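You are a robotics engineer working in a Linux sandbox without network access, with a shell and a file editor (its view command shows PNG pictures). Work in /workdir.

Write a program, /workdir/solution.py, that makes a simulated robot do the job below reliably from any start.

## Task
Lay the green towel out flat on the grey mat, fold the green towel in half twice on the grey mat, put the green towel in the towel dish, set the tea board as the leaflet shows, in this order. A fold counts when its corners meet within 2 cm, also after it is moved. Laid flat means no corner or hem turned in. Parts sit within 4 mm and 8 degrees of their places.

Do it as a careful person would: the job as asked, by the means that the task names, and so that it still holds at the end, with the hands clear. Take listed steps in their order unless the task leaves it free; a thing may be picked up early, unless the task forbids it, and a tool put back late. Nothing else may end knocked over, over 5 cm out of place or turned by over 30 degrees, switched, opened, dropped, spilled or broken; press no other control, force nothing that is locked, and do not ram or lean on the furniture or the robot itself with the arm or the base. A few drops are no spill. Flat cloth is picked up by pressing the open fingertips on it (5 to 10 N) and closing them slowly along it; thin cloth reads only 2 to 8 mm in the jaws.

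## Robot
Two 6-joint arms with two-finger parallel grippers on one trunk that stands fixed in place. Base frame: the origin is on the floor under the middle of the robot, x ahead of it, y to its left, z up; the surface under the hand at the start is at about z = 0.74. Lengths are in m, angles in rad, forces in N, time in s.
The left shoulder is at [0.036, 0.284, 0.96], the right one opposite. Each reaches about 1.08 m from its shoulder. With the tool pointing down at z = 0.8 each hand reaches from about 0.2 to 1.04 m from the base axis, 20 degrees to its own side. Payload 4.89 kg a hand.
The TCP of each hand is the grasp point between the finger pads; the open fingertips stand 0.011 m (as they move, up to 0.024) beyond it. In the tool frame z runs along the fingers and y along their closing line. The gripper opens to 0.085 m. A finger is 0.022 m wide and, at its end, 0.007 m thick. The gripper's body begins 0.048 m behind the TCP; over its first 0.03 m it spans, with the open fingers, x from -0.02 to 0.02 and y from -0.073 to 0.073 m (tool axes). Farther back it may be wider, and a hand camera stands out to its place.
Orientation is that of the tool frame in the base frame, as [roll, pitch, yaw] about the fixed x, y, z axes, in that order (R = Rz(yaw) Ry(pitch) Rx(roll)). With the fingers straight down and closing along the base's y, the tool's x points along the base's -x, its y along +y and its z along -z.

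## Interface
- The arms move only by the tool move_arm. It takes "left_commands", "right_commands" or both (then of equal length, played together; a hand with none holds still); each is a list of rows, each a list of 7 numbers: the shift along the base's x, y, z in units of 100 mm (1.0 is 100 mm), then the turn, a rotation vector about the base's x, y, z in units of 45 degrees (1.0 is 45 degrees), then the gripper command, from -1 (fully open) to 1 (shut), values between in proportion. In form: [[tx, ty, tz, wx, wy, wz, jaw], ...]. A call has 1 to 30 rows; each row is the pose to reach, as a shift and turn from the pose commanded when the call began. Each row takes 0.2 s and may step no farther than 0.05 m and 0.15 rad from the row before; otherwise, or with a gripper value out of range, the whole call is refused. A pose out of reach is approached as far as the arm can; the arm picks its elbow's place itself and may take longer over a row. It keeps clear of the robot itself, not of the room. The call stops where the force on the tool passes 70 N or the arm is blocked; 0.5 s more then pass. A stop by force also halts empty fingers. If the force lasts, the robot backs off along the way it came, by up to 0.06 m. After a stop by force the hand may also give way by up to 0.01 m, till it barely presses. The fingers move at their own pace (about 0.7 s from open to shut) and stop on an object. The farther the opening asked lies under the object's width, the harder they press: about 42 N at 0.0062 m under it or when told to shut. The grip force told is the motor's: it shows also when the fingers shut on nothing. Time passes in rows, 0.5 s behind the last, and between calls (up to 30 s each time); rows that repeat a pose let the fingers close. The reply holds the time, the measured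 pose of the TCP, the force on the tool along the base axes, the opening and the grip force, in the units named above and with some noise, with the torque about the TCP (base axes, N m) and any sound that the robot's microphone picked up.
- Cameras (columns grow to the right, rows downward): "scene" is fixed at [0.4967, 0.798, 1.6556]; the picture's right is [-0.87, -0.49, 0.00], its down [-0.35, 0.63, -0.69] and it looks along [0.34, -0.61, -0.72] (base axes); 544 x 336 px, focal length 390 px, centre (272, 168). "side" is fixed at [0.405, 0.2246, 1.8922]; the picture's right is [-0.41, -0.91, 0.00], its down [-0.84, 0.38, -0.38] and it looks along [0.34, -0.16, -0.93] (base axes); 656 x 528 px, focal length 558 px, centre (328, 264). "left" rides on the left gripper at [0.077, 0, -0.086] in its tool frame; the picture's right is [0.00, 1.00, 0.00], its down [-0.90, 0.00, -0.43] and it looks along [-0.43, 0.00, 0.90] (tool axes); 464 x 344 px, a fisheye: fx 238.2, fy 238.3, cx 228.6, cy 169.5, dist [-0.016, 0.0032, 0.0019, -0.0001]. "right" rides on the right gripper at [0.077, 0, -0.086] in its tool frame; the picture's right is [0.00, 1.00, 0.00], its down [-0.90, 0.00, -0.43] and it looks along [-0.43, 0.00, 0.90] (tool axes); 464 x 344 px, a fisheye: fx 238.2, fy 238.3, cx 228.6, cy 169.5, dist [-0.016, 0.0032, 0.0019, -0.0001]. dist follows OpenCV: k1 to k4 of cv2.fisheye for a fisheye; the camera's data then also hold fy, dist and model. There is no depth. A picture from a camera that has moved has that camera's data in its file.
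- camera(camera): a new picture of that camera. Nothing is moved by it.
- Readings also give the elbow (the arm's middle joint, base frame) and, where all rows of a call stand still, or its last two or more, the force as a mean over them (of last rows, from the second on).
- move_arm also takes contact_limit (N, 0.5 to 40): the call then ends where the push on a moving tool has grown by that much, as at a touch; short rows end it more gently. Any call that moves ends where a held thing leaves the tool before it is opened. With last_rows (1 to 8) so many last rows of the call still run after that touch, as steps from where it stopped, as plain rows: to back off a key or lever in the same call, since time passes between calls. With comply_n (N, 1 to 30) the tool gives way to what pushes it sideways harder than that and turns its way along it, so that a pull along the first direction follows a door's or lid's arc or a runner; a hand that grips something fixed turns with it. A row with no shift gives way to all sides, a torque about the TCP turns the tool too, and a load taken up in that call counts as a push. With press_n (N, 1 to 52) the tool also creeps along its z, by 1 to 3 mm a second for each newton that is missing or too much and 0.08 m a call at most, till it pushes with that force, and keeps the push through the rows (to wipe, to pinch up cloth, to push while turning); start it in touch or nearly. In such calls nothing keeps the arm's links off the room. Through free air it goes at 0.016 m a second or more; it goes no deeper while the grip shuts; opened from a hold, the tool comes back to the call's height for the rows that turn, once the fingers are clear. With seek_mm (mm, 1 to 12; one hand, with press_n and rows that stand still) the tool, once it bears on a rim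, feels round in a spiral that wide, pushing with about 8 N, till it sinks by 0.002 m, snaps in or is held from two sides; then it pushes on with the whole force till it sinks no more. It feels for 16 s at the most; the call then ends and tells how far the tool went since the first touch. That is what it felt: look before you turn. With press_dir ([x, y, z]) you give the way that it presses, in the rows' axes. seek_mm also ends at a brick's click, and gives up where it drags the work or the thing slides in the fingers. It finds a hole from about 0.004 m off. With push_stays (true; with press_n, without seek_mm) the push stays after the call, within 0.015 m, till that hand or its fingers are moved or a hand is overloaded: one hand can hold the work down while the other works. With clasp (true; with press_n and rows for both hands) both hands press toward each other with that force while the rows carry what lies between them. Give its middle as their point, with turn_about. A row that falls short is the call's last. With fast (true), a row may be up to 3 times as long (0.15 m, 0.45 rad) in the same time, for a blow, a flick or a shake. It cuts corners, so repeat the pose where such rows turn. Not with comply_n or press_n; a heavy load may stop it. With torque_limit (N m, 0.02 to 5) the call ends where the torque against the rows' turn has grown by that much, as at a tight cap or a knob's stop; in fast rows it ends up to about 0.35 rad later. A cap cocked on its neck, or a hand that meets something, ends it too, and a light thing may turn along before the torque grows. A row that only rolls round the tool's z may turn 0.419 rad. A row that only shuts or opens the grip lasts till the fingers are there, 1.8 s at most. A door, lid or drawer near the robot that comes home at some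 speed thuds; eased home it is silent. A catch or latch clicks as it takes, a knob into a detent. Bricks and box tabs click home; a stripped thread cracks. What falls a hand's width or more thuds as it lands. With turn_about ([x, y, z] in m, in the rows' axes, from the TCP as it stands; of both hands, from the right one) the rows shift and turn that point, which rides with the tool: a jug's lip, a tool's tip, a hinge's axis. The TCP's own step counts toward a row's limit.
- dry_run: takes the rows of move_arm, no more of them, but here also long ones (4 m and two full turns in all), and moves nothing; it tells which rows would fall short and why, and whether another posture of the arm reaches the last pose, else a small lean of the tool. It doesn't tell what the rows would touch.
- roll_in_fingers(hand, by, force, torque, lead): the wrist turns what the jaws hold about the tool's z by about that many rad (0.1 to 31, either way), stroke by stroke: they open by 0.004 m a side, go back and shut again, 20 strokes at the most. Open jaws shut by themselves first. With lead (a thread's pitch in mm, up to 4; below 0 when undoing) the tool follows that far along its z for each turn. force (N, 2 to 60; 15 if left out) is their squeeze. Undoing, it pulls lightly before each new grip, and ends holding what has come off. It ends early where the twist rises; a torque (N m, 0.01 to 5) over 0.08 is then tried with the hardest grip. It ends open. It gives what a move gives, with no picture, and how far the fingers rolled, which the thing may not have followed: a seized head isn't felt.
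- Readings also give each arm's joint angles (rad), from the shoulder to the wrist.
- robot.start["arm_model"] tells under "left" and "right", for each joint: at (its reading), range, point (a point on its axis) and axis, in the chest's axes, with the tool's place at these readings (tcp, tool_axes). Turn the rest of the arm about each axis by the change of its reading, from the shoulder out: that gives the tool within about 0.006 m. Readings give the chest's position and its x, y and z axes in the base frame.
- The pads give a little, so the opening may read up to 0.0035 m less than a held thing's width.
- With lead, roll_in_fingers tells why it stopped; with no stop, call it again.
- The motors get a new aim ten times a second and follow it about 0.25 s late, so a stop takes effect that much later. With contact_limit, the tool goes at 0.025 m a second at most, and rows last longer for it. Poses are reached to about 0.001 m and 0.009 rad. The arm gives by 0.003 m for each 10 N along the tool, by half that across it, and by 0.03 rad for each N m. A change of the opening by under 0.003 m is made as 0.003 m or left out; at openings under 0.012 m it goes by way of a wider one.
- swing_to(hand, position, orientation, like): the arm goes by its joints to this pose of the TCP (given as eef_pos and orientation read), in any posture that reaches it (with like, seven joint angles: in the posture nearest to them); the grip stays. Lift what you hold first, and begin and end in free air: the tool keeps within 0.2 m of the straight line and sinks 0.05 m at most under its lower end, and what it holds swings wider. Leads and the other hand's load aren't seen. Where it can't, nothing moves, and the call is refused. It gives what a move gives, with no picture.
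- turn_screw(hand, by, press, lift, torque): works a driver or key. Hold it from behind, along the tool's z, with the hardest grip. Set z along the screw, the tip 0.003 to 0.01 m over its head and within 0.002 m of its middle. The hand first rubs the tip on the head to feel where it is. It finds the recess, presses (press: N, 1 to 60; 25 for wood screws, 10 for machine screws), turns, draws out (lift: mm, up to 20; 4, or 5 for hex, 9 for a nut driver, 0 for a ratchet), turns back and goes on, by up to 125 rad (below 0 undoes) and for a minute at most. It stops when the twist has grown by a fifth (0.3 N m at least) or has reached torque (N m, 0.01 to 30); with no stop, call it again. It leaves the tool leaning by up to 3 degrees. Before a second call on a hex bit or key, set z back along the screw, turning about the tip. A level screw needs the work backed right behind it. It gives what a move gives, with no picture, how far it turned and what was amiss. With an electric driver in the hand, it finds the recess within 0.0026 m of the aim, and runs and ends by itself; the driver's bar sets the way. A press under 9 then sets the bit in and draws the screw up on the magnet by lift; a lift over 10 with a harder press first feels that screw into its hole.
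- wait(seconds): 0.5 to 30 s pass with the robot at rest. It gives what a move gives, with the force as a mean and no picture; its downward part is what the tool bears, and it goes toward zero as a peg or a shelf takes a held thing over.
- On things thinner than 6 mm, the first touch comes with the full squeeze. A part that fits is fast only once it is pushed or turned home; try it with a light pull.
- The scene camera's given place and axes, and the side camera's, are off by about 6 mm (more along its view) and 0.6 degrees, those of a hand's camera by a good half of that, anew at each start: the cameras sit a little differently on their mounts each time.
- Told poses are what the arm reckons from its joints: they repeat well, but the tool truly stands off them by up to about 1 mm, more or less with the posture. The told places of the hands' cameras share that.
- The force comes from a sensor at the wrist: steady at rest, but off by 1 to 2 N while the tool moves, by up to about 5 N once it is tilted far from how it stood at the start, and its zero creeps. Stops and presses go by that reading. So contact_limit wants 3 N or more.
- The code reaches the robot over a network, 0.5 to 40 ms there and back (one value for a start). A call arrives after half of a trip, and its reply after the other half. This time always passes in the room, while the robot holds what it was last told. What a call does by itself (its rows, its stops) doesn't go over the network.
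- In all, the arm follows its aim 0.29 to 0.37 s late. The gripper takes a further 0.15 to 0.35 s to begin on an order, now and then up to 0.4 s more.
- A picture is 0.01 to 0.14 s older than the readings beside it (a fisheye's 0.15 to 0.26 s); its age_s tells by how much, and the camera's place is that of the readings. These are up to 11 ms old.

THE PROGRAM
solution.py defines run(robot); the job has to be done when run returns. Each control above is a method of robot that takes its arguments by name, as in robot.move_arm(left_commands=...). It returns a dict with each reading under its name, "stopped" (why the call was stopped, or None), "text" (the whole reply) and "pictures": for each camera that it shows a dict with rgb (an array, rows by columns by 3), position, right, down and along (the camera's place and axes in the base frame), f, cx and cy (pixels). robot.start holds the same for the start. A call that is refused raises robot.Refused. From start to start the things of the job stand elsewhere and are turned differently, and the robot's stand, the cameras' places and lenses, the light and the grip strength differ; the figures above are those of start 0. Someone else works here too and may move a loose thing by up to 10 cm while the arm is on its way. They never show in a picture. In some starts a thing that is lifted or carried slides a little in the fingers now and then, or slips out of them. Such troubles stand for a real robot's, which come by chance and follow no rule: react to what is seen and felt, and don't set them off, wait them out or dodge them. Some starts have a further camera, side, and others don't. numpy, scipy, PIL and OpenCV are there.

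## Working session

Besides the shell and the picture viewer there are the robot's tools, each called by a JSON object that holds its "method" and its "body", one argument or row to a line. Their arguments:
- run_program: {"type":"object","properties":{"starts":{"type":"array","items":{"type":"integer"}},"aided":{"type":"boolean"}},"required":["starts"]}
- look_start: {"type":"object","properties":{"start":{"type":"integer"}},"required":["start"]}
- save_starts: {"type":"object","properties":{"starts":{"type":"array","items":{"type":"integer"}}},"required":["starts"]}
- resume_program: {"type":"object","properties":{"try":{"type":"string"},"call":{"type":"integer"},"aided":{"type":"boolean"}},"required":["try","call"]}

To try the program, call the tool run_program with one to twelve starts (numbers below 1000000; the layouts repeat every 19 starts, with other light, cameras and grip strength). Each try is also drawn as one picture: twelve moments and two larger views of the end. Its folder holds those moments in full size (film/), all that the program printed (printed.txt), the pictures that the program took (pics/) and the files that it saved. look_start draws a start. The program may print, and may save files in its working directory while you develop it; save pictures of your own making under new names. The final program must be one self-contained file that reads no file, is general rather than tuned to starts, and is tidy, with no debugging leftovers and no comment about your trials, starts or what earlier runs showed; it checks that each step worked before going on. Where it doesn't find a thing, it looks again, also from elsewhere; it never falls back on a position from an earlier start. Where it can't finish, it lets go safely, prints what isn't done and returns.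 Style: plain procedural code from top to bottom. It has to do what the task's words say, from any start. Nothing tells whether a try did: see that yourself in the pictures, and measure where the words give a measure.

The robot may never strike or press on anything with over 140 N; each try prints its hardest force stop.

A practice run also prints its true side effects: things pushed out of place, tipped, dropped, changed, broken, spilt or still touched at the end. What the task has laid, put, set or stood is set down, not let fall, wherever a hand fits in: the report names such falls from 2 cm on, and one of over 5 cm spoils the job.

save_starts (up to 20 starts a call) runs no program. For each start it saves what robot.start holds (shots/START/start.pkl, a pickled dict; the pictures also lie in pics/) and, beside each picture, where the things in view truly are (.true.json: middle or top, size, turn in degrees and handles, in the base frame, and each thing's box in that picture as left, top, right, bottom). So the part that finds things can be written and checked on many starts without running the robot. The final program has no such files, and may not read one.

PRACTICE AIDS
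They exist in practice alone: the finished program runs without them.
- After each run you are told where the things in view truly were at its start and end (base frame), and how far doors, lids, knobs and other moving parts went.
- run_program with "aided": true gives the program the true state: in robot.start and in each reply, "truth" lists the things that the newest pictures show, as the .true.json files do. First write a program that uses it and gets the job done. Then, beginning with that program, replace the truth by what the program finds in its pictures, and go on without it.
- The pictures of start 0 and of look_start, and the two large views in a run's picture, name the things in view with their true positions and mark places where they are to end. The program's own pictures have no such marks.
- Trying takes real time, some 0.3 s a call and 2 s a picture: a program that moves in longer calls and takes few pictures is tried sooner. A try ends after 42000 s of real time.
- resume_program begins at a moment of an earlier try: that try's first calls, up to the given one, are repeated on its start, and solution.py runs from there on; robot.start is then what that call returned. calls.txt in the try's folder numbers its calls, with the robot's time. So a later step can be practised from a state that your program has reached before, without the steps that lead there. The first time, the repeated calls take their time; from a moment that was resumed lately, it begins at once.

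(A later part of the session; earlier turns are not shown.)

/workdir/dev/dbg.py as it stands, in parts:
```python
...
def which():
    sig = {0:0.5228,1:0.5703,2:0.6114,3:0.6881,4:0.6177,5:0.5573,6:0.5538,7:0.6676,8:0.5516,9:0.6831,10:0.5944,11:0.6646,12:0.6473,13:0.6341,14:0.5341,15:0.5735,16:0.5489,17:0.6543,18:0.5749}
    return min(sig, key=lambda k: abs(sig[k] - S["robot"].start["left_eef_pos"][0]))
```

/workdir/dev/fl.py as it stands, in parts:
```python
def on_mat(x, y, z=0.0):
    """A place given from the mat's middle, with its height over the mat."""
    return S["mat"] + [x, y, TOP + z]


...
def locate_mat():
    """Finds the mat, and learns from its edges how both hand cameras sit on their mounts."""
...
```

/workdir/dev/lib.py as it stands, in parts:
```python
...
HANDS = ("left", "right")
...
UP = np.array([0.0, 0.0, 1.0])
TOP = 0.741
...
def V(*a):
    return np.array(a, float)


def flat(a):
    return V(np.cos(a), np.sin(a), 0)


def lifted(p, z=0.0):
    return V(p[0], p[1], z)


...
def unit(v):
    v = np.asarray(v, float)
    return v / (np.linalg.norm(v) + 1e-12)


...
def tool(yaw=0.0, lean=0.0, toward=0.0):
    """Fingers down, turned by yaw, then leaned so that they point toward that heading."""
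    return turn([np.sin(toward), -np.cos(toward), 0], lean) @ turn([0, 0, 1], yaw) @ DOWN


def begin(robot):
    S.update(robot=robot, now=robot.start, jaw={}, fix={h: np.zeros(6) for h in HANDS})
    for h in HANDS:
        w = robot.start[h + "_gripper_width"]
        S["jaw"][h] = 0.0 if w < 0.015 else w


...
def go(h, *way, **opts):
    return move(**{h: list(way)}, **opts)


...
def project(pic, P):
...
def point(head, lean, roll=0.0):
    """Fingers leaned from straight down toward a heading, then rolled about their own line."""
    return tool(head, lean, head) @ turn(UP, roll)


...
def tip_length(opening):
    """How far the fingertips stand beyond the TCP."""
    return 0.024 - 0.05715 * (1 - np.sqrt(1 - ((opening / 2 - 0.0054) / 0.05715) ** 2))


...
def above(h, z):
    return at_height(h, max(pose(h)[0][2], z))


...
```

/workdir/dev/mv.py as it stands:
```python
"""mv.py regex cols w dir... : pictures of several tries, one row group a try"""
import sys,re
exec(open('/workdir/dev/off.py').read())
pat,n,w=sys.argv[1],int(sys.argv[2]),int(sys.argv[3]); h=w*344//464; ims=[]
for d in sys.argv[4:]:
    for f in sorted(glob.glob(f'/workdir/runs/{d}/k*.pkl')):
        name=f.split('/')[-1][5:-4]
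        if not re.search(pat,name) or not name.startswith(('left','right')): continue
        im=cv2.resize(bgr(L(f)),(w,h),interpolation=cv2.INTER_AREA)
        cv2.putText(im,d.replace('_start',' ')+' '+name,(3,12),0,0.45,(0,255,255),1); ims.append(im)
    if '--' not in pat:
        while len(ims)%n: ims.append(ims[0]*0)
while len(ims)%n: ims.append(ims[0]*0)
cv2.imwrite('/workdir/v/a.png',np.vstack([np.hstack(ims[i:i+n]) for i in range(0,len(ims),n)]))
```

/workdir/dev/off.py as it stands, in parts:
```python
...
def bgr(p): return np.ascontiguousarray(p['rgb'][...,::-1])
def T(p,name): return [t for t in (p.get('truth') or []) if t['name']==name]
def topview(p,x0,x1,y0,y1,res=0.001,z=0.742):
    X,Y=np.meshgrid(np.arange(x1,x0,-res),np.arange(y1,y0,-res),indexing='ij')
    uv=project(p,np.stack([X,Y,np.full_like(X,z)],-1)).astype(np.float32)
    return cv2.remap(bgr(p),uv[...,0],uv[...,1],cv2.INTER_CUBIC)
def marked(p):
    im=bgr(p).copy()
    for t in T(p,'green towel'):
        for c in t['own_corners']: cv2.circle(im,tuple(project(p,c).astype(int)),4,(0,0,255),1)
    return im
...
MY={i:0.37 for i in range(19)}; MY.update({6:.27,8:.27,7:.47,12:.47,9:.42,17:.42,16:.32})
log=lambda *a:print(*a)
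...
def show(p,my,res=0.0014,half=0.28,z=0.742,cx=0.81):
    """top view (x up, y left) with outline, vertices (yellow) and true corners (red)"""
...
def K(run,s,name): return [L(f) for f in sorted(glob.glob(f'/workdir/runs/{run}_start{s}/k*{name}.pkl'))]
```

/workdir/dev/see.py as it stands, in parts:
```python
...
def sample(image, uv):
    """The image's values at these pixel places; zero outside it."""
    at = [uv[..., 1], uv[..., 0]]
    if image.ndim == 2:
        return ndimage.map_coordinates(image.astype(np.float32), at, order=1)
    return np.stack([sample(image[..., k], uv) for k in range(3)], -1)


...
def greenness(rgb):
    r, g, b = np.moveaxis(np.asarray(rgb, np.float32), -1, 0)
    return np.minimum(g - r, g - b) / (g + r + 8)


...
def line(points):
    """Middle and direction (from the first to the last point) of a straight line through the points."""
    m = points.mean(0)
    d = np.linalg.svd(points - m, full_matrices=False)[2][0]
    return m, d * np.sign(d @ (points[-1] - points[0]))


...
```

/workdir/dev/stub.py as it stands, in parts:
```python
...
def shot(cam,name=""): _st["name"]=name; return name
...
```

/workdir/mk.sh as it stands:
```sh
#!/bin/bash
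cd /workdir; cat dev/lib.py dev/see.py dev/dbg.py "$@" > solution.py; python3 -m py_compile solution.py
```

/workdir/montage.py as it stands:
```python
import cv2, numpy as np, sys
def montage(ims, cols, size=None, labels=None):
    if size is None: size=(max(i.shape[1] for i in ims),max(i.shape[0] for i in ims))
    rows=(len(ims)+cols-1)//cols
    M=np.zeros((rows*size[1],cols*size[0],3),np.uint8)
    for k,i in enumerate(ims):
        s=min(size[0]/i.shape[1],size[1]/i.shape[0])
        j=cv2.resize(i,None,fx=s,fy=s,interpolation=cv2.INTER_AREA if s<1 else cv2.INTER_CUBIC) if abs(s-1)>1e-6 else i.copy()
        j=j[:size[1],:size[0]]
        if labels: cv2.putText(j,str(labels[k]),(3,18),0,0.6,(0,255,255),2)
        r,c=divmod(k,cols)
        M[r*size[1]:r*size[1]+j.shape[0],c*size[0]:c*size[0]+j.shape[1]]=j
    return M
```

View /workdir/v/a.png

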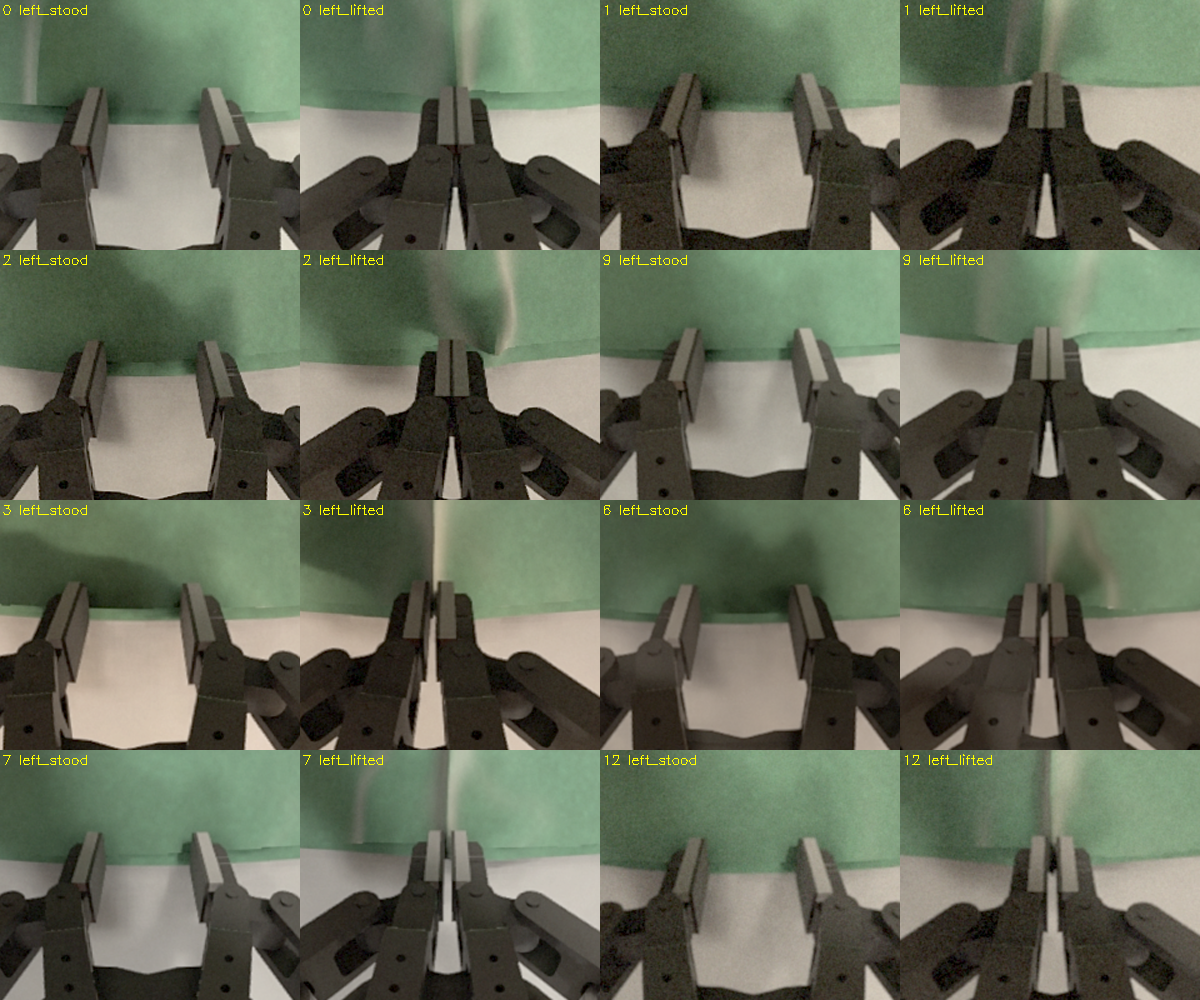

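```bash
cd /workdir && cat > /tmp/t3.py <<'E'
exec(open('/workdir/dev/off.py').read())
ims=[]
for s in (0,1,2,9,4,3,6,7,12,16):
    p=K('062',s,'left_stood')[0]; P,R=p['tcp']['left']
    low=P+R[:,2]*tip_length(0.04)+R[:,0]*0.011*np.sign(-R[2,0])
    a=unit(lifted(-R[:,2]))
    steps=np.arange(-0.025,0.015,0.0002)
    pts=lifted(low,TOP+0.001)+np.linspace(-0.01,0.01,21)[:,None,None]*np.cross(UP,a)+steps[:,None]*a
    rgb=sample(p['rgb'],project(p,pts))+1
    g=-ndimage.gaussian_filter1d(greenness(rgb).mean(0),3,order=1); end=steps[g.argmax()]
    l=-ndimage.gaussian_filter1d(np.log(rgb.sum(-1)).mean(0),3,order=1)*(steps<end-0.002)
    print(s,'low',low.round(4),'end %.1f top %.1f (%.3f)'%(end*1e3,steps[l.argmax()]*1e3,l.max()),(p['fix']*1e3).round(1))
    im=topview(p,low[0]-0.025,low[0]+0.015,low[1]-0.035,low[1]+0.035,0.00025,0.742).astype(np.float32)
    im=np.clip((im/255)**0.6*290,0,255).astype(np.uint8); cv2.line(im,(110,60),(170,60),(0,0,255),1)
    cv2.putText(im,str(s),(2,14),0,0.45,(0,255,255)); ims.append(im[:160,:280])
cv2.imwrite('/workdir/v/a.png',np.vstack([np.hstack(ims[i:i+5]) for i in (0,5)]))
E
rm -f v/a.png; python3 /tmp/t3.py
```

```text
0 low [0.7647 0.3333 0.7422] end -1.4 top -8.4 (0.012) [ -1.1   0.6   5.7 -11.9   1.4  -1.5]
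1 low [0.7714 0.3776 0.7426] end -0.8 top -8.4 (0.009) [ 1.9  5.8  6.5  2.4  2.6 -2. ]
2 low [0.7754 0.3386 0.7425] end -0.8 top -17.0 (0.013) [ 0.8 -2.4  0.9 -1.8  6.   0.5]
9 low [0.7743 0.3851 0.7417] end -0.8 top -6.8 (0.017) [ 1.6  2.5 -3.5 -1.   2.  -5.2]
4 low [0.769  0.3587 0.7425] end 0.6 top -16.6 (0.008) [ 2.  -1.6 -2.2 -2.3 -0.8 -1.7]
3 low [0.7692 0.3316 0.7426] end 0.8 top -24.0 (0.020) [ 6.1  0.8  4.8  7.1 -6.2  1.1]
6 low [0.7702 0.2379 0.7417] end 0.2 top -15.6 (0.012) [ 1.9 -0.1 -0.7 -3.1 -7.  -1.4]
7 low [0.7695 0.4334 0.7421] end -0.0 top -6.0 (0.013) [ 0.4  0.4 -8.9  1.2 -0.8 -0.8]
12 low [0.7724 0.419  0.7425] end 0.4 top -18.2 (0.004) [-0.9 -1.7 -2.1  1.4  4.2  1.6]
16 low [0.7715 0.2896 0.7419] end -1.8 top -9.8 (0.011) [-2.5  2.7 -0.7 -0.6  3.2  5.7]
```

View /workdir/v/a.png

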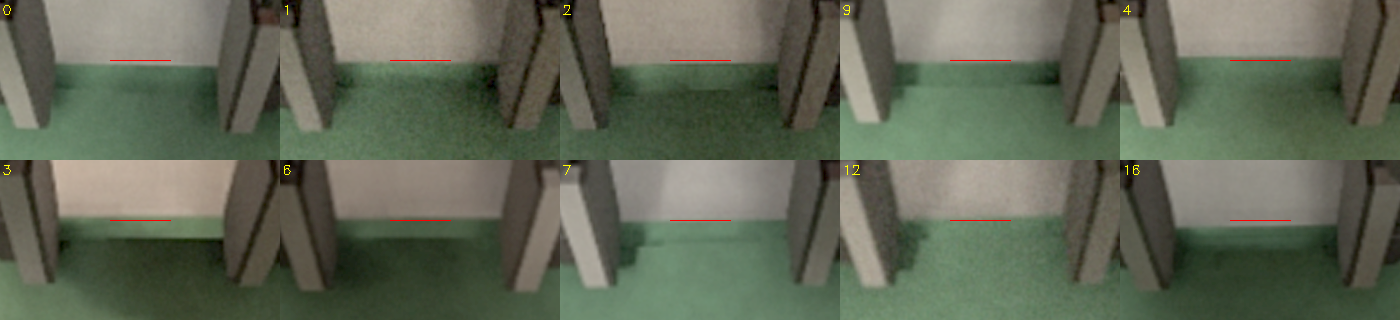

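```bash
cd /workdir && cat > /tmp/t4.py <<'E'
exec(open('/workdir/dev/off.py').read())
ims=[]
for s in (1,4,0,9):
    p=K('062',s,'left_placed')[0]; q=K('062',s,'left_one')[0]
    print(s,[(p['tcp'][h][0].round(3),p['tcp'][h][1][:,2].round(2),q['tcp'][h][0].round(3)) for h in HANDS])
    ims+=[cv2.resize(bgr(p),(348,258)),cv2.resize(show(q,MY[s],0.001,0.2,cx=0.72),(258,258))]
cv2.imwrite('/workdir/v/a.png',np.vstack([np.hstack(ims[:4]),np.hstack(ims[4:])]))
E
rm -f v/a.png; python3 /tmp/t4.py; grep -n -E "flicker|STOPPED" runs/062_start{1,4}/log.txt | cut -c1-250
```

```text
1 [(array([0.632, 0.527, 0.774]), array([-0.,  0., -1.]), array([0.7  , 0.37 , 1.091])), (array([0.632, 0.25 , 0.774]), array([ 0.,  0., -1.]), array([0.54 , 0.009, 0.961]))]
4 [(array([0.631, 0.509, 0.773]), array([ 0., -0., -1.]), array([0.698, 0.371, 1.091])), (array([0.63 , 0.231, 0.773]), array([ 0.  ,  0.01, -1.  ]), array([0.539, 0.01 , 0.961]))]
0 [(array([0.63 , 0.479, 0.773]), array([ 0.01, -0.  , -1.  ]), array([0.699, 0.369, 1.091])), (array([0.63 , 0.198, 0.774]), array([ 0.,  0., -1.]), array([0.539, 0.009, 0.962]))]
9 [(array([0.633, 0.53 , 0.773]), array([-0., -0., -1.]), array([0.701, 0.42 , 1.091])), (array([0.634, 0.249, 0.774]), array([ 0.01,  0.  , -1.  ]), array([0.542, 0.06 , 0.961]))]
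runs/062_start1/log.txt:50:flicker t=201.0 wall=966 stopped in row 3 (left hand): the held thing left the tool;  | l [0.8393, 0.5142, 0.8391] F[-0.7, 0.0, -0.5] w=0.04 | r [0.5399, 0.0098, 0.961] F[2.0, -0.2, -0.1] w=0.0403
runs/062_start1/log.txt:73:flicker t=304.5 wall=1274 stopped in row 9 (left hand): the held thing left the tool;  | l [0.7724, 0.3763, 0.7673] F[-0.4, 1.1, 0.2] w=0.0048 | r [0.6229, 0.377, 0.769] F[2.1, -0.2, 0.0] w=0.0032
```

View /workdir/v/a.png

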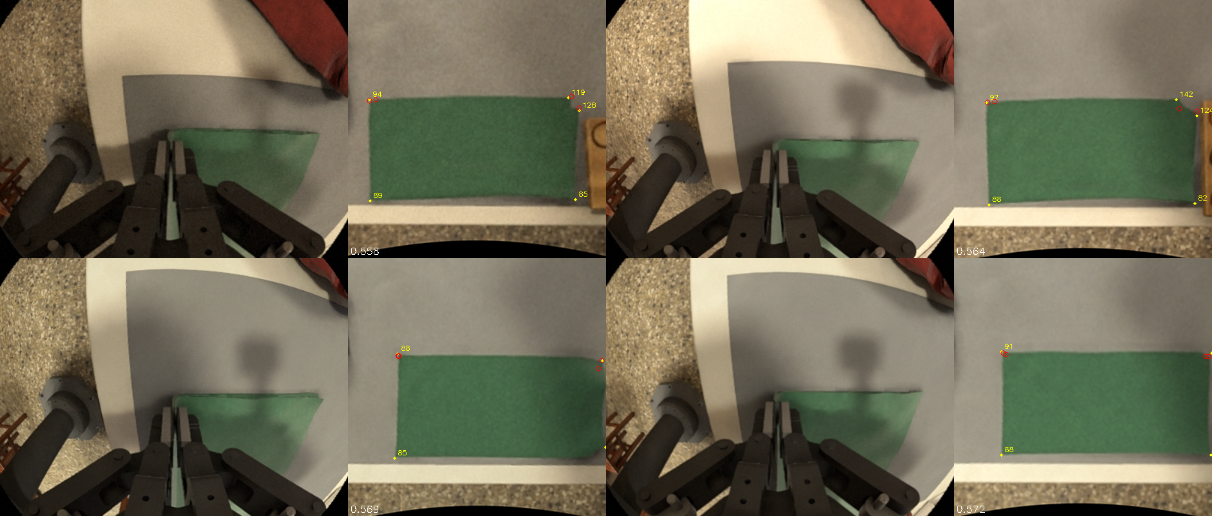

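```bash
cd /workdir && cat > /tmp/t5.py <<'E'
exec(open('/workdir/dev/off.py').read())
import re
for run in ('061','062'):
  for s in range(19):
    h=K(run,s,'left_hung')
    if not h: continue
    p=h[0]; q=K(run,s,'left_placed')[0]; o=np.array(T(p,'green towel')[0]['own_corners']); o2=np.array(T(q,'green towel')[0]['own_corners'])
    txt=open(f'/workdir/runs/{run}_start{s}/log.txt').read(); t=txt[txt.index('FLAT'):]; t=t[:t.index('RESULT')+40]
    lean=re.findall(r'lean(\S+)\n',t)[-1]
    i=np.argsort(o[:,1]); r=i[:2][np.argsort(o[i[:2],0])]; l=i[2:][np.argsort(o[i[2:],0])]
    P,R=p['tcp']['right']; tip=P+R[:,2]*0.024; PL,RL=p['tcp']['left']; tl=PL+RL[:,2]*.024
    print(run,s,'pinch lean',lean,'hang dir',R[:,2].round(2),'R',((o[r]-tip)*1000).round().astype(int).tolist(),'L',((o[l]-tl)*1000).round().astype(int).tolist(),'placed %.0f'%(np.linalg.norm(o2[r[0]]-o2[r[1]])*1000),re.search(r"RESULT (.*)",t)[1][:26])
E
python3 /tmp/t5.py
```

```text
061 1 pinch lean 0.50 hang dir [ 0.16  0.69 -0.7 ] R [[-23, -26, -141], [-4, -31, -143]] L [[-8, 9, -143], [13, 9, -144]] placed 3 {'l': 0.0029, 'r': 0.0019}
061 3 pinch lean 0.32 hang dir [ 0.08  0.63 -0.77] R [[-29, -18, -142], [3, -14, -129]] L [[-11, 12, -142], [-1, 15, -144]] placed 19 {'l': 0.0028, 'r': 0.0023}
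061 4 pinch lean 0.48 hang dir [ 0.13  0.66 -0.74] R [[-4, -29, -150], [12, -28, -145]] L [[-4, 14, -143], [8, 12, -143]] placed 6 {'l': 0.0029, 'r': 0.0024}
061 7 pinch lean 0.62 hang dir [ 0.26  0.77 -0.58] R [[-5, -26, -149], [25, -30, -140]] L [[-9, 10, -142], [6, 8, -143]] placed 2 {'l': 0.0028, 'r': 0.002}
061 9 pinch lean 0.62 hang dir [ 0.18  0.7  -0.69] R [[-1, -33, -143], [20, -29, -142]] L [[-33, 7, -138], [-12, 16, -141]] placed 5 {'l': 0.0029, 'r': 0.0023}
061 12 pinch lean 0.60 hang dir [ 0.23  0.75 -0.62] R [[-14, -26, -146], [18, -31, -143]] L [[-7, 12, -143], [2, 11, -144]] placed 6 {'l': 0.0024, 'r': 0.0024}
061 13 pinch lean 0.36 hang dir [ 0.08  0.63 -0.77] R [[-11, -35, -139], [14, -31, -143]] L [[-8, 9, -143], [-4, 10, -143]] placed 2 {'l': 0.0027, 'r': 0.0027}
061 16 pinch lean 0.16 hang dir [-0.    0.58 -0.81] R [[6, -20, -141], [42, -5, -136]] L [[-12, 5, -144], [0, 10, -146]] placed 6 {'l': 0.0023, 'r': 0.0023}
062 0 pinch lean 0.30 hang dir [ 0.06  0.62 -0.78] R [[-31, -23, -133], [-7, -30, -141]] L [[-10, 10, -143], [7, 11, -142]] placed 17 {'l': 0.0026, 'r': 0.0019}
062 1 pinch lean 0.60 hang dir [ 0.16  0.69 -0.7 ] R [[0, -32, -146], [20, -32, -145]] L [[-8, 13, -143], [2, 13, -144]] placed 3 {'l': 0.0026, 'r': 0.0029}
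062 2 pinch lean 0.38 hang dir [ 0.09  0.64 -0.76] R [[19, 14, -139], [46, -6, -133]] L [[-17, 11, -142], [-9, 20, -143]] placed 5 {'l': 0.0028, 'r': 0.0024}
062 3 pinch lean 0.36 hang dir [ 0.09  0.63 -0.77] R [[-34, -19, -138], [-20, -12, -139]] L [[-36, 6, -132], [-1, 13, -144]] placed 6 {'l': 0.0028, 'r': 0.0028}
062 4 pinch lean 0.48 hang dir [ 0.13  0.66 -0.74] R [[-28, -21, -141], [-3, -20, -144]] L [[-4, 6, -142], [-1, 8, -144]] placed 23 {'l': 0.0029, 'r': 0.0024}
062 6 pinch lean 0.00 hang dir [-0.    0.43 -0.9 ] R [[-43, -19, -127], [-10, -26, -135]] L [[-6, 18, -143], [8, 19, -143]] placed 3 {'l': 0.0028, 'r': 0.0028}
062 7 pinch lean 0.62 hang dir [ 0.27  0.77 -0.57] R [[5, -29, -153], [25, -24, -145]] L [[-13, 11, -142], [-10, 13, -143]] placed 4 {'l': 0.0024, 'r': 0.002}
062 9 pinch lean 0.62 hang dir [ 0.16  0.69 -0.71] R [[-6, -27, -147], [2, -20, -134]] L [[-2, 12, -144], [11, 13, -144]] placed 5 {'l': 0.0029, 'r': 0.0023}
062 12 pinch lean 0.59 hang dir [ 0.25  0.75 -0.62] R [[-4, -29, -149], [19, -26, -145]] L [[-10, 9, -142], [3, 12, -143]] placed 4 {'l': 0.0027, 'r': 0.0024}
062 16 pinch lean 0.14 hang dir [-0.    0.58 -0.81] R [[-10, -30, -142], [30, -20, -138]] L [[-6, 10, -142], [-3, 13, -143]] placed 6 {'l': 0.0023, 'r': 0.0026}
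```

```bash
cd /workdir && rm -f v/a.png; python3 dev/mv.py 'left_(triangle|sheet|laid)' 3 340 062_start{13,2,7}
```

```text
(no output)
```

View /workdir/v/a.png

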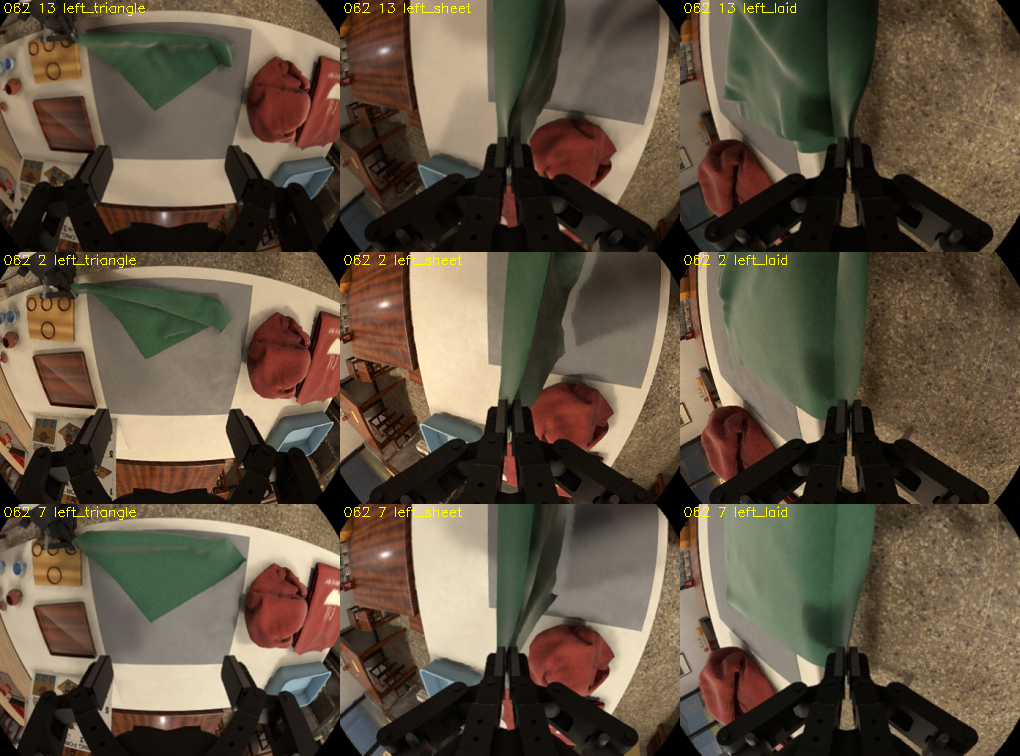

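```bash
cd /workdir
python3 - <<'E'
import json,glob
for f in sorted(glob.glob('/workdir/shots/0/pics/*.true.json')):
    d=json.load(open(f)); print(f,[k for k in d])
    for t in d['things']:
        if any(w in t['name'] for w in ('tea','lid','cup')): print('  ',json.dumps(t))
    break
E
ls start0/pics; cat > /tmp/t6.py <<'E'
exec(open('/workdir/dev/off.py').read())
ims=[]
for s in (0,2,4,6):
    for p in K('062',s,'right_cal')[2:]+K('062',s,'right_heap')[:1]: ims.append(bgr(p))
cv2.imwrite('/workdir/v/a.png',np.vstack([np.hstack(ims[i:i+4]) for i in (0,4)]))
E
rm -f v/a.png; python3 /tmp/t6.py
```

```text
/workdir/shots/0/pics/000_left.true.json ['time_s', 'things']
   {"name": "tea board", "centre": [0.643, 0.024, 0.75], "size": [0.176, 0.138, 0.021], "yaw": 92.0, "tilt": 0, "foot_top_z": [0.74, 0.761], "box": [82, 146, 184, 222]}
   {"name": "clay teapot", "centre": [0.761, -0.162, 0.766], "size": [0.106, 0.059, 0.052], "yaw": -94.0, "tilt": 0, "foot_top_z": [0.74, 0.792], "box": [48, 217, 85, 250]}
   {"name": "tea strainer", "centre": [0.716, -0.289, 0.759], "size": [0.041, 0.041, 0.039], "yaw": -172.0, "tilt": 0, "foot_top_z": [0.74, 0.779], "box": [17, 200, 38, 224]}
   {"name": "teapot lid", "centre": [0.779, -0.257, 0.756], "size": [0.043, 0.043, 0.032], "yaw": -94.0, "tilt": 0, "foot_top_z": [0.74, 0.772], "box": [40, 222, 55, 239]}
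   {"name": "tasting cup", "centre": [0.653, -0.111, 0.757], "size": [0.046, 0.046, 0.034], "yaw": 87.0, "tilt": 0, "foot_top_z": [0.74, 0.774], "box": [59, 179, 83, 206]}
   {"name": "tasting cup", "centre": [0.642, -0.185, 0.757], "size": [0.046, 0.046, 0.034], "yaw": -84.0, "tilt": 0, "foot_top_z": [0.74, 0.774], "box": [34, 174, 56, 198]}
   {"name": "tasting cup", "centre": [0.64, -0.26, 0.757], "size": [0.046, 0.046, 0.034], "yaw": -64.0, "tilt": 0, "foot_top_z": [0.74, 0.774], "box": [14, 173, 34, 196]}
000_left.json
000_left.png
000_right.json
000_right.png
000_scene.json
000_scene.png
000_side.json
000_side.png
```

View /workdir/v/a.png

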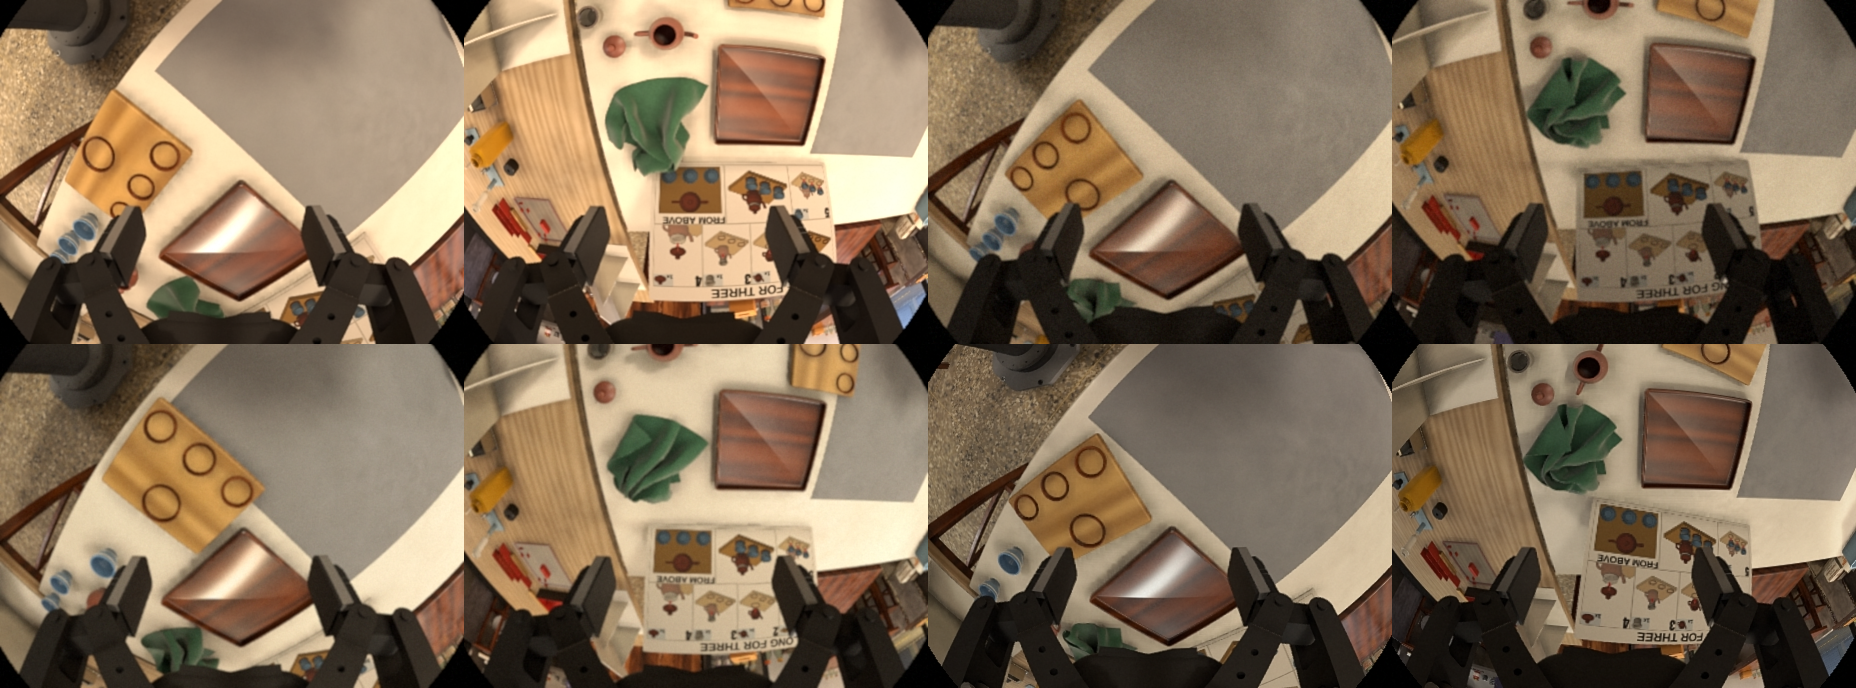

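View /workdir/start0/pics/000_right.png

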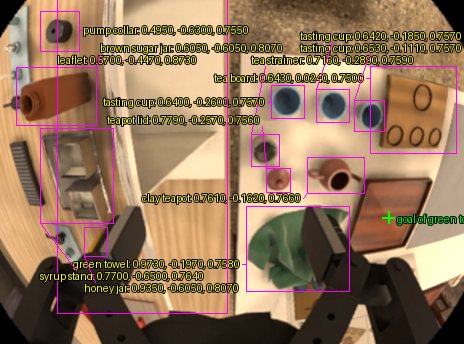

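```bash
cd /workdir && cat > dev/e20.py <<'E'

def run(robot):
    begin(robot)
    locate_mat()
    def look(p, R, name):
        go("right", (p, R, 0.085), hold=2); return shot("right", name)
    go("right", above("right", 1.0))
    look(on_mat(-0.06, -0.5, 0.27), tool(0, -0.2), "over")
    p = shot("right", "x")
    things = {t["name"] + str(i): V(*t["centre"]) for i, t in enumerate(p["truth"]) if any(w in t["name"] for w in ("tea", "cup"))}
    look(on_mat(-0.06, -0.33, 0.2), tool(0, -0.2), "over2")
    look(on_mat(-0.06, -0.6, 0.2), tool(0, -0.2), "over3")
    for n, c in things.items():
        look(lifted(c, 0.875) + [0.06, 0, 0], tool(0, -0.1), "top_" + n.replace(" ", "_"))
    if which() in (0, 6):
        for n, c in things.items():
            if "cup" in n and n != max(k for k in things if "cup" in k): continue
            for head in (-1.2, -0.3):
                R = point(head, 0.5)
                go("right", above("right", 0.9))
                look(lifted(c, 0.9) - 0.06 * flat(head), R, "x")
                look(lifted(c, 0.84) - 0.05 * flat(head), R, "side_" + n.replace(" ", "_"))
    go("right", above("right", 0.95))
    look(on_mat(0.1, -0.42, 0.2), point(0, 0.85), "leaflet")
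E
./mk.sh dev/fl.py dev/e20.py
```

```text
(no output)
```

{"method": "run_program", "body": {
  "starts": [0,4,5,6,9,12],
  "aided": true
}}

```text
start 0: the program crashed; ended at 81 s after 65 calls; force stops 0; side effects: none; picture: runs/063_start0/film.png
truly, at the start (base frame, m): green towel middle [0.973, -0.197, 0.758], its own corners [[0.983, -0.15, 0.741], [1.053, -0.249, 0.766], [0.984, -0.303, 0.741], [0.864, -0.089, 0.741]], 32% lying open; grey mat top [0.81, 0.37, 0.741], turned -90.0 degrees; towel dish top [0.885, 0.027, 0.744], turned -90.0 degrees; tea board middle [0.643, 0.024, 0.75], turned 92.0 degrees; clay teapot middle [0.761, -0.162, 0.766], turned -94.0 degrees; tea strainer middle [0.716, -0.289, 0.759], turned -172.0 degrees; teapot lid middle [0.779, -0.257, 0.756], turned -94.0 degrees; tasting cup middle [0.653, -0.111, 0.757], turned 87.0 degrees; tasting cup middle [0.642, -0.185, 0.757], turned -84.0 degrees; tasting cup middle [0.64, -0.26, 0.757], turned -64.0 degrees; leaflet middle [0.57, -0.447, 0.873], turned 0.0 degrees; brown sugar jar middle [0.605, -0.605, 0.807], turned 0.0 degrees; syrup stand middle [0.77, -0.65, 0.764], turned 0.0 degrees; pump collar middle [0.495, -0.63, 0.755], turned 0.0 degrees; honey jar middle [0.935, -0.605, 0.807], turned 0.0 degrees
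truly, at the end (base frame, m): green towel middle [0.973, -0.197, 0.758], its own corners [[0.983, -0.15, 0.741], [1.053, -0.249, 0.766], [0.984, -0.303, 0.741], [0.864, -0.089, 0.741]], 32% lying open; grey mat top [0.81, 0.37, 0.741], turned -90.0 degrees; towel dish top [0.885, 0.027, 0.744], turned -90.0 degrees; tea board middle [0.643, 0.024, 0.75], turned 92.0 degrees; clay teapot middle [0.761, -0.162, 0.766], turned -94.0 degrees; tea strainer middle [0.716, -0.289, 0.759], turned -172.0 degrees; teapot lid middle [0.779, -0.257, 0.756], turned -94.0 degrees; tasting cup middle [0.653, -0.111, 0.757], turned 87.0 degrees; tasting cup middle [0.642, -0.185, 0.757], turned -84.0 degrees; tasting cup middle [0.64, -0.26, 0.757], turned -64.0 degrees; leaflet middle [0.571, -0.453, 0.873], turned 0.0 degrees; brown sugar jar middle [0.605, -0.605, 0.807], turned 0.0 degrees; towel dish middle [0.885, 0.027, 0.75], turned -90.0 degrees; syrup stand middle [0.77, -0.65, 0.764], turned 0.0 degrees; honey jar middle [0.935, -0.605, 0.807], turned 0.0 degrees
Traceback (most recent call last):
  File "solution.py", line 862, in run
    look(lifted(c, 0.84) - 0.05 * flat(head), R, "side_" + n.replace(" ", "_"))
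    ~~~~^^^^^^^^^^^^^^^^^^^^^^^^^^^^^^^^^^^^^^^^^^^^^^^^^^^^^^^^^^^^^^^^^^^^^^^
  File "solution.py", line 846, in look
    go("right", (p, R, 0.085), hold=2); return shot("right", name)
    ~~^^^^^^^^^^^^^^^^^^^^^^^^^^^^^^^^
  File "solution.py", line 136, in go
    return move(**{h: list(way)}, **opts)
  File "solution.py", line 131, in move
    raise Trouble(why or "an arm fell short")
<run_path>.Trouble: stopped in row 3 (right hand): the arm was blocked (forearm on something outside); the commanded pose is now the measured one

start 4: the program ran to its end; ended at 54 s after 39 calls; force stops 0; side effects: none; picture: runs/063_start4/film.png
truly, at the start (base frame, m): green towel middle [0.939, -0.207, 0.761], its own corners [[0.978, -0.145, 0.741], [1.016, -0.274, 0.741], [0.872, -0.194, 0.767], [0.874, -0.116, 0.741]], 26% lying open; grey mat top [0.81, 0.37, 0.741], turned -90.0 degrees; towel dish top [0.885, 0.027, 0.744], turned -90.0 degrees; tea board middle [0.676, 0.118, 0.751], turned -179.0 degrees; clay teapot middle [0.705, -0.164, 0.766], turned -89.0 degrees; tea strainer middle [0.696, -0.266, 0.759], turned -53.0 degrees; teapot lid middle [0.778, -0.276, 0.756], turned -174.0 degrees; tasting cup middle [0.666, -0.065, 0.757], turned -114.0 degrees; tasting cup middle [0.618, -0.191, 0.757], turned -73.0 degrees; tasting cup middle [0.618, -0.295, 0.757], turned -125.0 degrees; pump barrel middle [0.436, -0.755, 0.814], turned 0.0 degrees; pump collar middle [0.495, -0.63, 0.755], turned 0.0 degrees; brown sugar jar middle [0.605, -0.605, 0.807], turned 0.0 degrees; pump plunger middle [0.548, -0.755, 0.785], turned 0.0 degrees; leaflet middle [0.57, -0.446, 0.873], turned 0.0 degrees; parts drainer middle [0.52, -0.755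, 0.764], turned 0.0 degrees
truly, at the end (base frame, m): green towel middle [0.939, -0.207, 0.761], its own corners [[0.978, -0.145, 0.741], [1.016, -0.274, 0.741], [0.872, -0.194, 0.767], [0.874, -0.116, 0.741]], 26% lying open; grey mat top [0.81, 0.37, 0.741], turned -90.0 degrees; towel dish top [0.885, 0.027, 0.744], turned -90.0 degrees; tea board middle [0.676, 0.118, 0.751], turned -179.0 degrees; clay teapot middle [0.705, -0.164, 0.766], turned -89.0 degrees; tea strainer middle [0.696, -0.266, 0.759], turned -53.0 degrees; teapot lid middle [0.778, -0.276, 0.756], turned -174.0 degrees; tasting cup middle [0.666, -0.065, 0.757], turned -114.0 degrees; tasting cup middle [0.618, -0.191, 0.757], turned -73.0 degrees; tasting cup middle [0.618, -0.295, 0.757], turned -125.0 degrees; towel dish middle [0.885, 0.027, 0.75], turned -90.0 degrees; leaflet middle [1.196, -0.021, 0.873], turned -92.0 degrees

start 5: the program ran to its end; ended at 53 s after 39 calls; force stops 0; side effects: none; picture: runs/063_start5/film.png
truly, at the start (base frame, m): green towel middle [0.935, -0.214, 0.759], its own corners [[0.974, -0.144, 0.741], [0.998, -0.277, 0.741], [0.902, -0.192, 0.776], [0.895, -0.11, 0.741]], 26% lying open; grey mat top [0.81, 0.37, 0.741], turned -90.0 degrees; towel dish top [0.885, 0.027, 0.744], turned -90.0 degrees; tea board middle [0.676, 0.031, 0.75], turned -82.0 degrees; clay teapot middle [0.726, -0.144, 0.766], turned 94.0 degrees; tea strainer middle [0.732, -0.299, 0.759], turned 3.0 degrees; teapot lid middle [0.779, -0.237, 0.756], turned -95.0 degrees; tasting cup middle [0.651, -0.119, 0.757], turned -86.0 degrees; tasting cup middle [0.622, -0.186, 0.757], turned -79.0 degrees; tasting cup middle [0.648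, -0.269, 0.757], turned -10.0 degrees; leaflet middle [0.57, -0.447, 0.873], turned 0.0 degrees; brown sugar jar middle [0.605, -0.605, 0.807], turned 0.0 degrees
truly, at the end (base frame, m): green towel middle [0.935, -0.214, 0.759], its own corners [[0.974, -0.144, 0.741], [0.998, -0.277, 0.741], [0.902, -0.192, 0.776], [0.895, -0.11, 0.741]], 26% lying open; grey mat top [0.81, 0.37, 0.741], turned -90.0 degrees; towel dish top [0.885, 0.027, 0.744], turned -90.0 degrees; tea board middle [0.676, 0.031, 0.75], turned -82.0 degrees; clay teapot middle [0.726, -0.144, 0.766], turned 94.0 degrees; tea strainer middle [0.732, -0.299, 0.759], turned 3.0 degrees; teapot lid middle [0.779, -0.237, 0.756], turned -95.0 degrees; tasting cup middle [0.651, -0.119, 0.757], turned -86.0 degrees; tasting cup middle [0.622, -0.186, 0.757], turned -79.0 degrees; tasting cup middle [0.648, -0.269, 0.757], turned -10.0 degrees; towel dish middle [0.885, 0.027, 0.75], turned -90.0 degrees; leaflet middle [1.17, -0.025, 0.873], turned -88.0 degrees

start 6: the program ran to its end; ended at 101 s after 89 calls; force stops 0; side effects: syrup leaflet was pushed out of place; picture: runs/063_start6/film.png
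truly, at the start (base frame, m): green towel middle [0.919, -0.318, 0.76], its own corners [[0.963, -0.247, 0.741], [0.989, -0.376, 0.741], [0.889, -0.307, 0.781], [0.885, -0.214, 0.741]], 26% lying open; grey mat top [0.81, 0.27, 0.741], turned -90.0 degrees; towel dish top [0.885, -0.073, 0.744], turned -90.0 degrees; tea board middle [0.666, -0.048, 0.75], turned -106.0 degrees; clay teapot middle [0.742, -0.265, 0.766], turned -26.0 degrees; tea strainer middle [0.716, -0.382, 0.759], turned -162.0 degrees; teapot lid middle [0.785, -0.356, 0.756], turned -94.0 degrees; tasting cup middle [0.634, -0.205, 0.757], turned -9.0 degrees; tasting cup middle [0.625, -0.331, 0.757], turned -89.0 degrees; tasting cup middle [0.627, -0.394, 0.757], turned -4.0 degrees; leaflet middle [0.57, -0.546, 0.873], turned 0.0 degrees; brown sugar jar middle [0.605, -0.705, 0.807], turned 0.0 degrees; towel dish middle [0.885, -0.073, 0.75], turned -90.0 degrees
truly, at the end (base frame, m): green towel middle [0.919, -0.318, 0.76], its own corners [[0.963, -0.247, 0.741], [0.989, -0.376, 0.741], [0.889, -0.307, 0.781], [0.885, -0.214, 0.741]], 26% lying open; grey mat top [0.81, 0.27, 0.741], turned -90.0 degrees; towel dish top [0.885, -0.073, 0.744], turned -90.0 degrees; tea board middle [0.666, -0.048, 0.75], turned -106.0 degrees; clay teapot middle [0.742, -0.265, 0.766], turned -26.0 degrees; tea strainer middle [0.716, -0.382, 0.759], turned -162.0 degrees; teapot lid middle [0.785, -0.356, 0.756], turned -94.0 degrees; tasting cup middle [0.634, -0.205, 0.757], turned -9.0 degrees; tasting cup middle [0.625, -0.331, 0.757], turned -89.0 degrees; tasting cup middle [0.627, -0.394, 0.757], turned -4.0 degrees; towel dish middle [0.885, -0.073, 0.75], turned -90.0 degrees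; leaflet middle [1.158, -0.094, 0.873], turned -103.0 degrees

start 9: the program crashed; ended at 31 s after 18 calls; force stops 0; side effects: none; picture: runs/063_start9/film.png
truly, at the start (base frame, m): green towel middle [0.942, -0.167, 0.76], its own corners [[0.982, -0.095, 0.741], [1.015, -0.229, 0.741], [0.896, -0.156, 0.774], [0.918, -0.053, 0.741]], 31% lying open; grey mat top [0.81, 0.42, 0.741], turned -90.0 degrees; towel dish top [0.885, 0.077, 0.744], turned -90.0 degrees; tea board middle [0.673, 0.078, 0.75], turned -86.0 degrees; clay teapot middle [0.71, -0.089, 0.766], turned -94.0 degrees; tea strainer middle [0.78, -0.117, 0.759], turned -93.0 degrees; teapot lid middle [0.772, -0.206, 0.756], turned -91.0 degrees; tasting cup middle [0.613, -0.057, 0.757], turned -89.0 degrees; tasting cup middle [0.621, -0.156, 0.757], turned -79.0 degrees; tasting cup middle [0.632, -0.249, 0.757], turned -26.0 degrees; leaflet middle [0.57, -0.397, 0.873], turned 0.0 degrees; towel dish middle [0.885, 0.077, 0.75], turned -90.0 degrees; brown sugar jar middle [0.605, -0.555, 0.807], turned 0.0 degrees
truly, at the end (base frame, m): green towel middle [0.942, -0.167, 0.76], its own corners [[0.982, -0.095, 0.741], [1.015, -0.229, 0.741], [0.896, -0.156, 0.774], [0.918, -0.053, 0.741]], 31% lying open; grey mat top [0.81, 0.42, 0.741], turned -90.0 degrees; towel dish top [0.885, 0.077, 0.744], turned -90.0 degrees; tea board middle [0.673, 0.078, 0.75], turned -86.0 degrees; clay teapot middle [0.71, -0.089, 0.766], turned -94.0 degrees; tea strainer middle [0.78, -0.117, 0.759], turned -93.0 degrees; teapot lid middle [0.772, -0.206, 0.756], turned -91.0 degrees; tasting cup middle [0.613, -0.057, 0.757], turned -89.0 degrees; tasting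 cup middle [0.621, -0.156, 0.757], turned -79.0 degrees; tasting cup middle [0.632, -0.249, 0.757], turned -26.0 degrees; towel dish middle [0.885, 0.077, 0.75], turned -90.0 degrees; leaflet middle [0.57, -0.397, 0.873], turned 0.0 degrees
Traceback (most recent call last):
  File "solution.py", line 851, in run
    look(on_mat(-0.06, -0.33, 0.2), tool(0, -0.2), "over2")
    ~~~~^^^^^^^^^^^^^^^^^^^^^^^^^^^^^^^^^^^^^^^^^^^^^^^^^^^
  File "solution.py", line 846, in look
    go("right", (p, R, 0.085), hold=2); return shot("right", name)
    ~~^^^^^^^^^^^^^^^^^^^^^^^^^^^^^^^^
  File "solution.py", line 136, in go
    return move(**{h: list(way)}, **opts)
  File "solution.py", line 116, in move
    raise Trouble("a place is out of the " + h + " arm's reach")
<run_path>.Trouble: a place is out of the right arm's reach

start 12: the program crashed; ended at 31 s after 18 calls; force stops 0; side effects: none; picture: runs/063_start12/film.png
truly, at the start (base frame, m): green towel middle [0.932, -0.106, 0.761], its own corners [[0.981, -0.043, 0.741], [1.011, -0.173, 0.743], [0.91, -0.126, 0.792], [0.903, 0.003, 0.742]], 30% lying open; grey mat top [0.81, 0.47, 0.741], turned -90.0 degrees; towel dish top [0.885, 0.127, 0.744], turned -90.0 degrees; tea board middle [0.666, 0.113, 0.75], turned -93.0 degrees; clay teapot middle [0.733, -0.051, 0.766], turned -96.0 degrees; tea strainer middle [0.716, -0.174, 0.759], turned 15.0 degrees; teapot lid middle [0.794, -0.188, 0.756], turned -88.0 degrees; tasting cup middle [0.625, -0.02, 0.757], turned 85.0 degrees; tasting cup middle [0.649, -0.096, 0.757], turned -89.0 degrees; tasting cup middle [0.629, -0.174, 0.757], turned -87.0 degrees; leaflet middle [0.57, -0.347, 0.873], turned 0.0 degrees; brown sugar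 jar middle [0.605, -0.505, 0.807], turned 0.0 degrees; towel dish middle [0.885, 0.127, 0.75], turned -90.0 degrees; syrup stand middle [0.77, -0.55, 0.764], turned 0.0 degrees; honey jar middle [0.935, -0.505, 0.807], turned 0.0 degrees
truly, at the end (base frame, m): green towel middle [0.932, -0.106, 0.761], its own corners [[0.981, -0.043, 0.741], [1.011, -0.173, 0.743], [0.91, -0.126, 0.792], [0.903, 0.003, 0.742]], 30% lying open; grey mat top [0.81, 0.47, 0.741], turned -90.0 degrees; towel dish top [0.885, 0.127, 0.744], turned -90.0 degrees; tea board middle [0.666, 0.113, 0.75], turned -93.0 degrees; clay teapot middle [0.733, -0.051, 0.766], turned -96.0 degrees; tea strainer middle [0.716, -0.174, 0.759], turned 15.0 degrees; teapot lid middle [0.794, -0.188, 0.756], turned -88.0 degrees; tasting cup middle [0.625, -0.02, 0.757], turned 85.0 degrees; tasting cup middle [0.649, -0.096, 0.757], turned -89.0 degrees; tasting cup middle [0.629, -0.174, 0.757], turned -87.0 degrees; towel dish middle [0.885, 0.127, 0.75], turned -90.0 degrees; leaflet middle [0.57, -0.347, 0.873], turned 0.0 degrees
Traceback (most recent call last):
  File "solution.py", line 851, in run
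    look(on_mat(-0.06, -0.33, 0.2), tool(0, -0.2), "over2")
    ~~~~^^^^^^^^^^^^^^^^^^^^^^^^^^^^^^^^^^^^^^^^^^^^^^^^^^^
  File "solution.py", line 846, in look
    go("right", (p, R, 0.085), hold=2); return shot("right", name)
    ~~^^^^^^^^^^^^^^^^^^^^^^^^^^^^^^^^
  File "solution.py", line 136, in go
    return move(**{h: list(way)}, **opts)
  File "solution.py", line 116, in move
    raise Trouble("a place is out of the " + h + " arm's reach")
<run_path>.Trouble: a place is out of the right arm's reach
```

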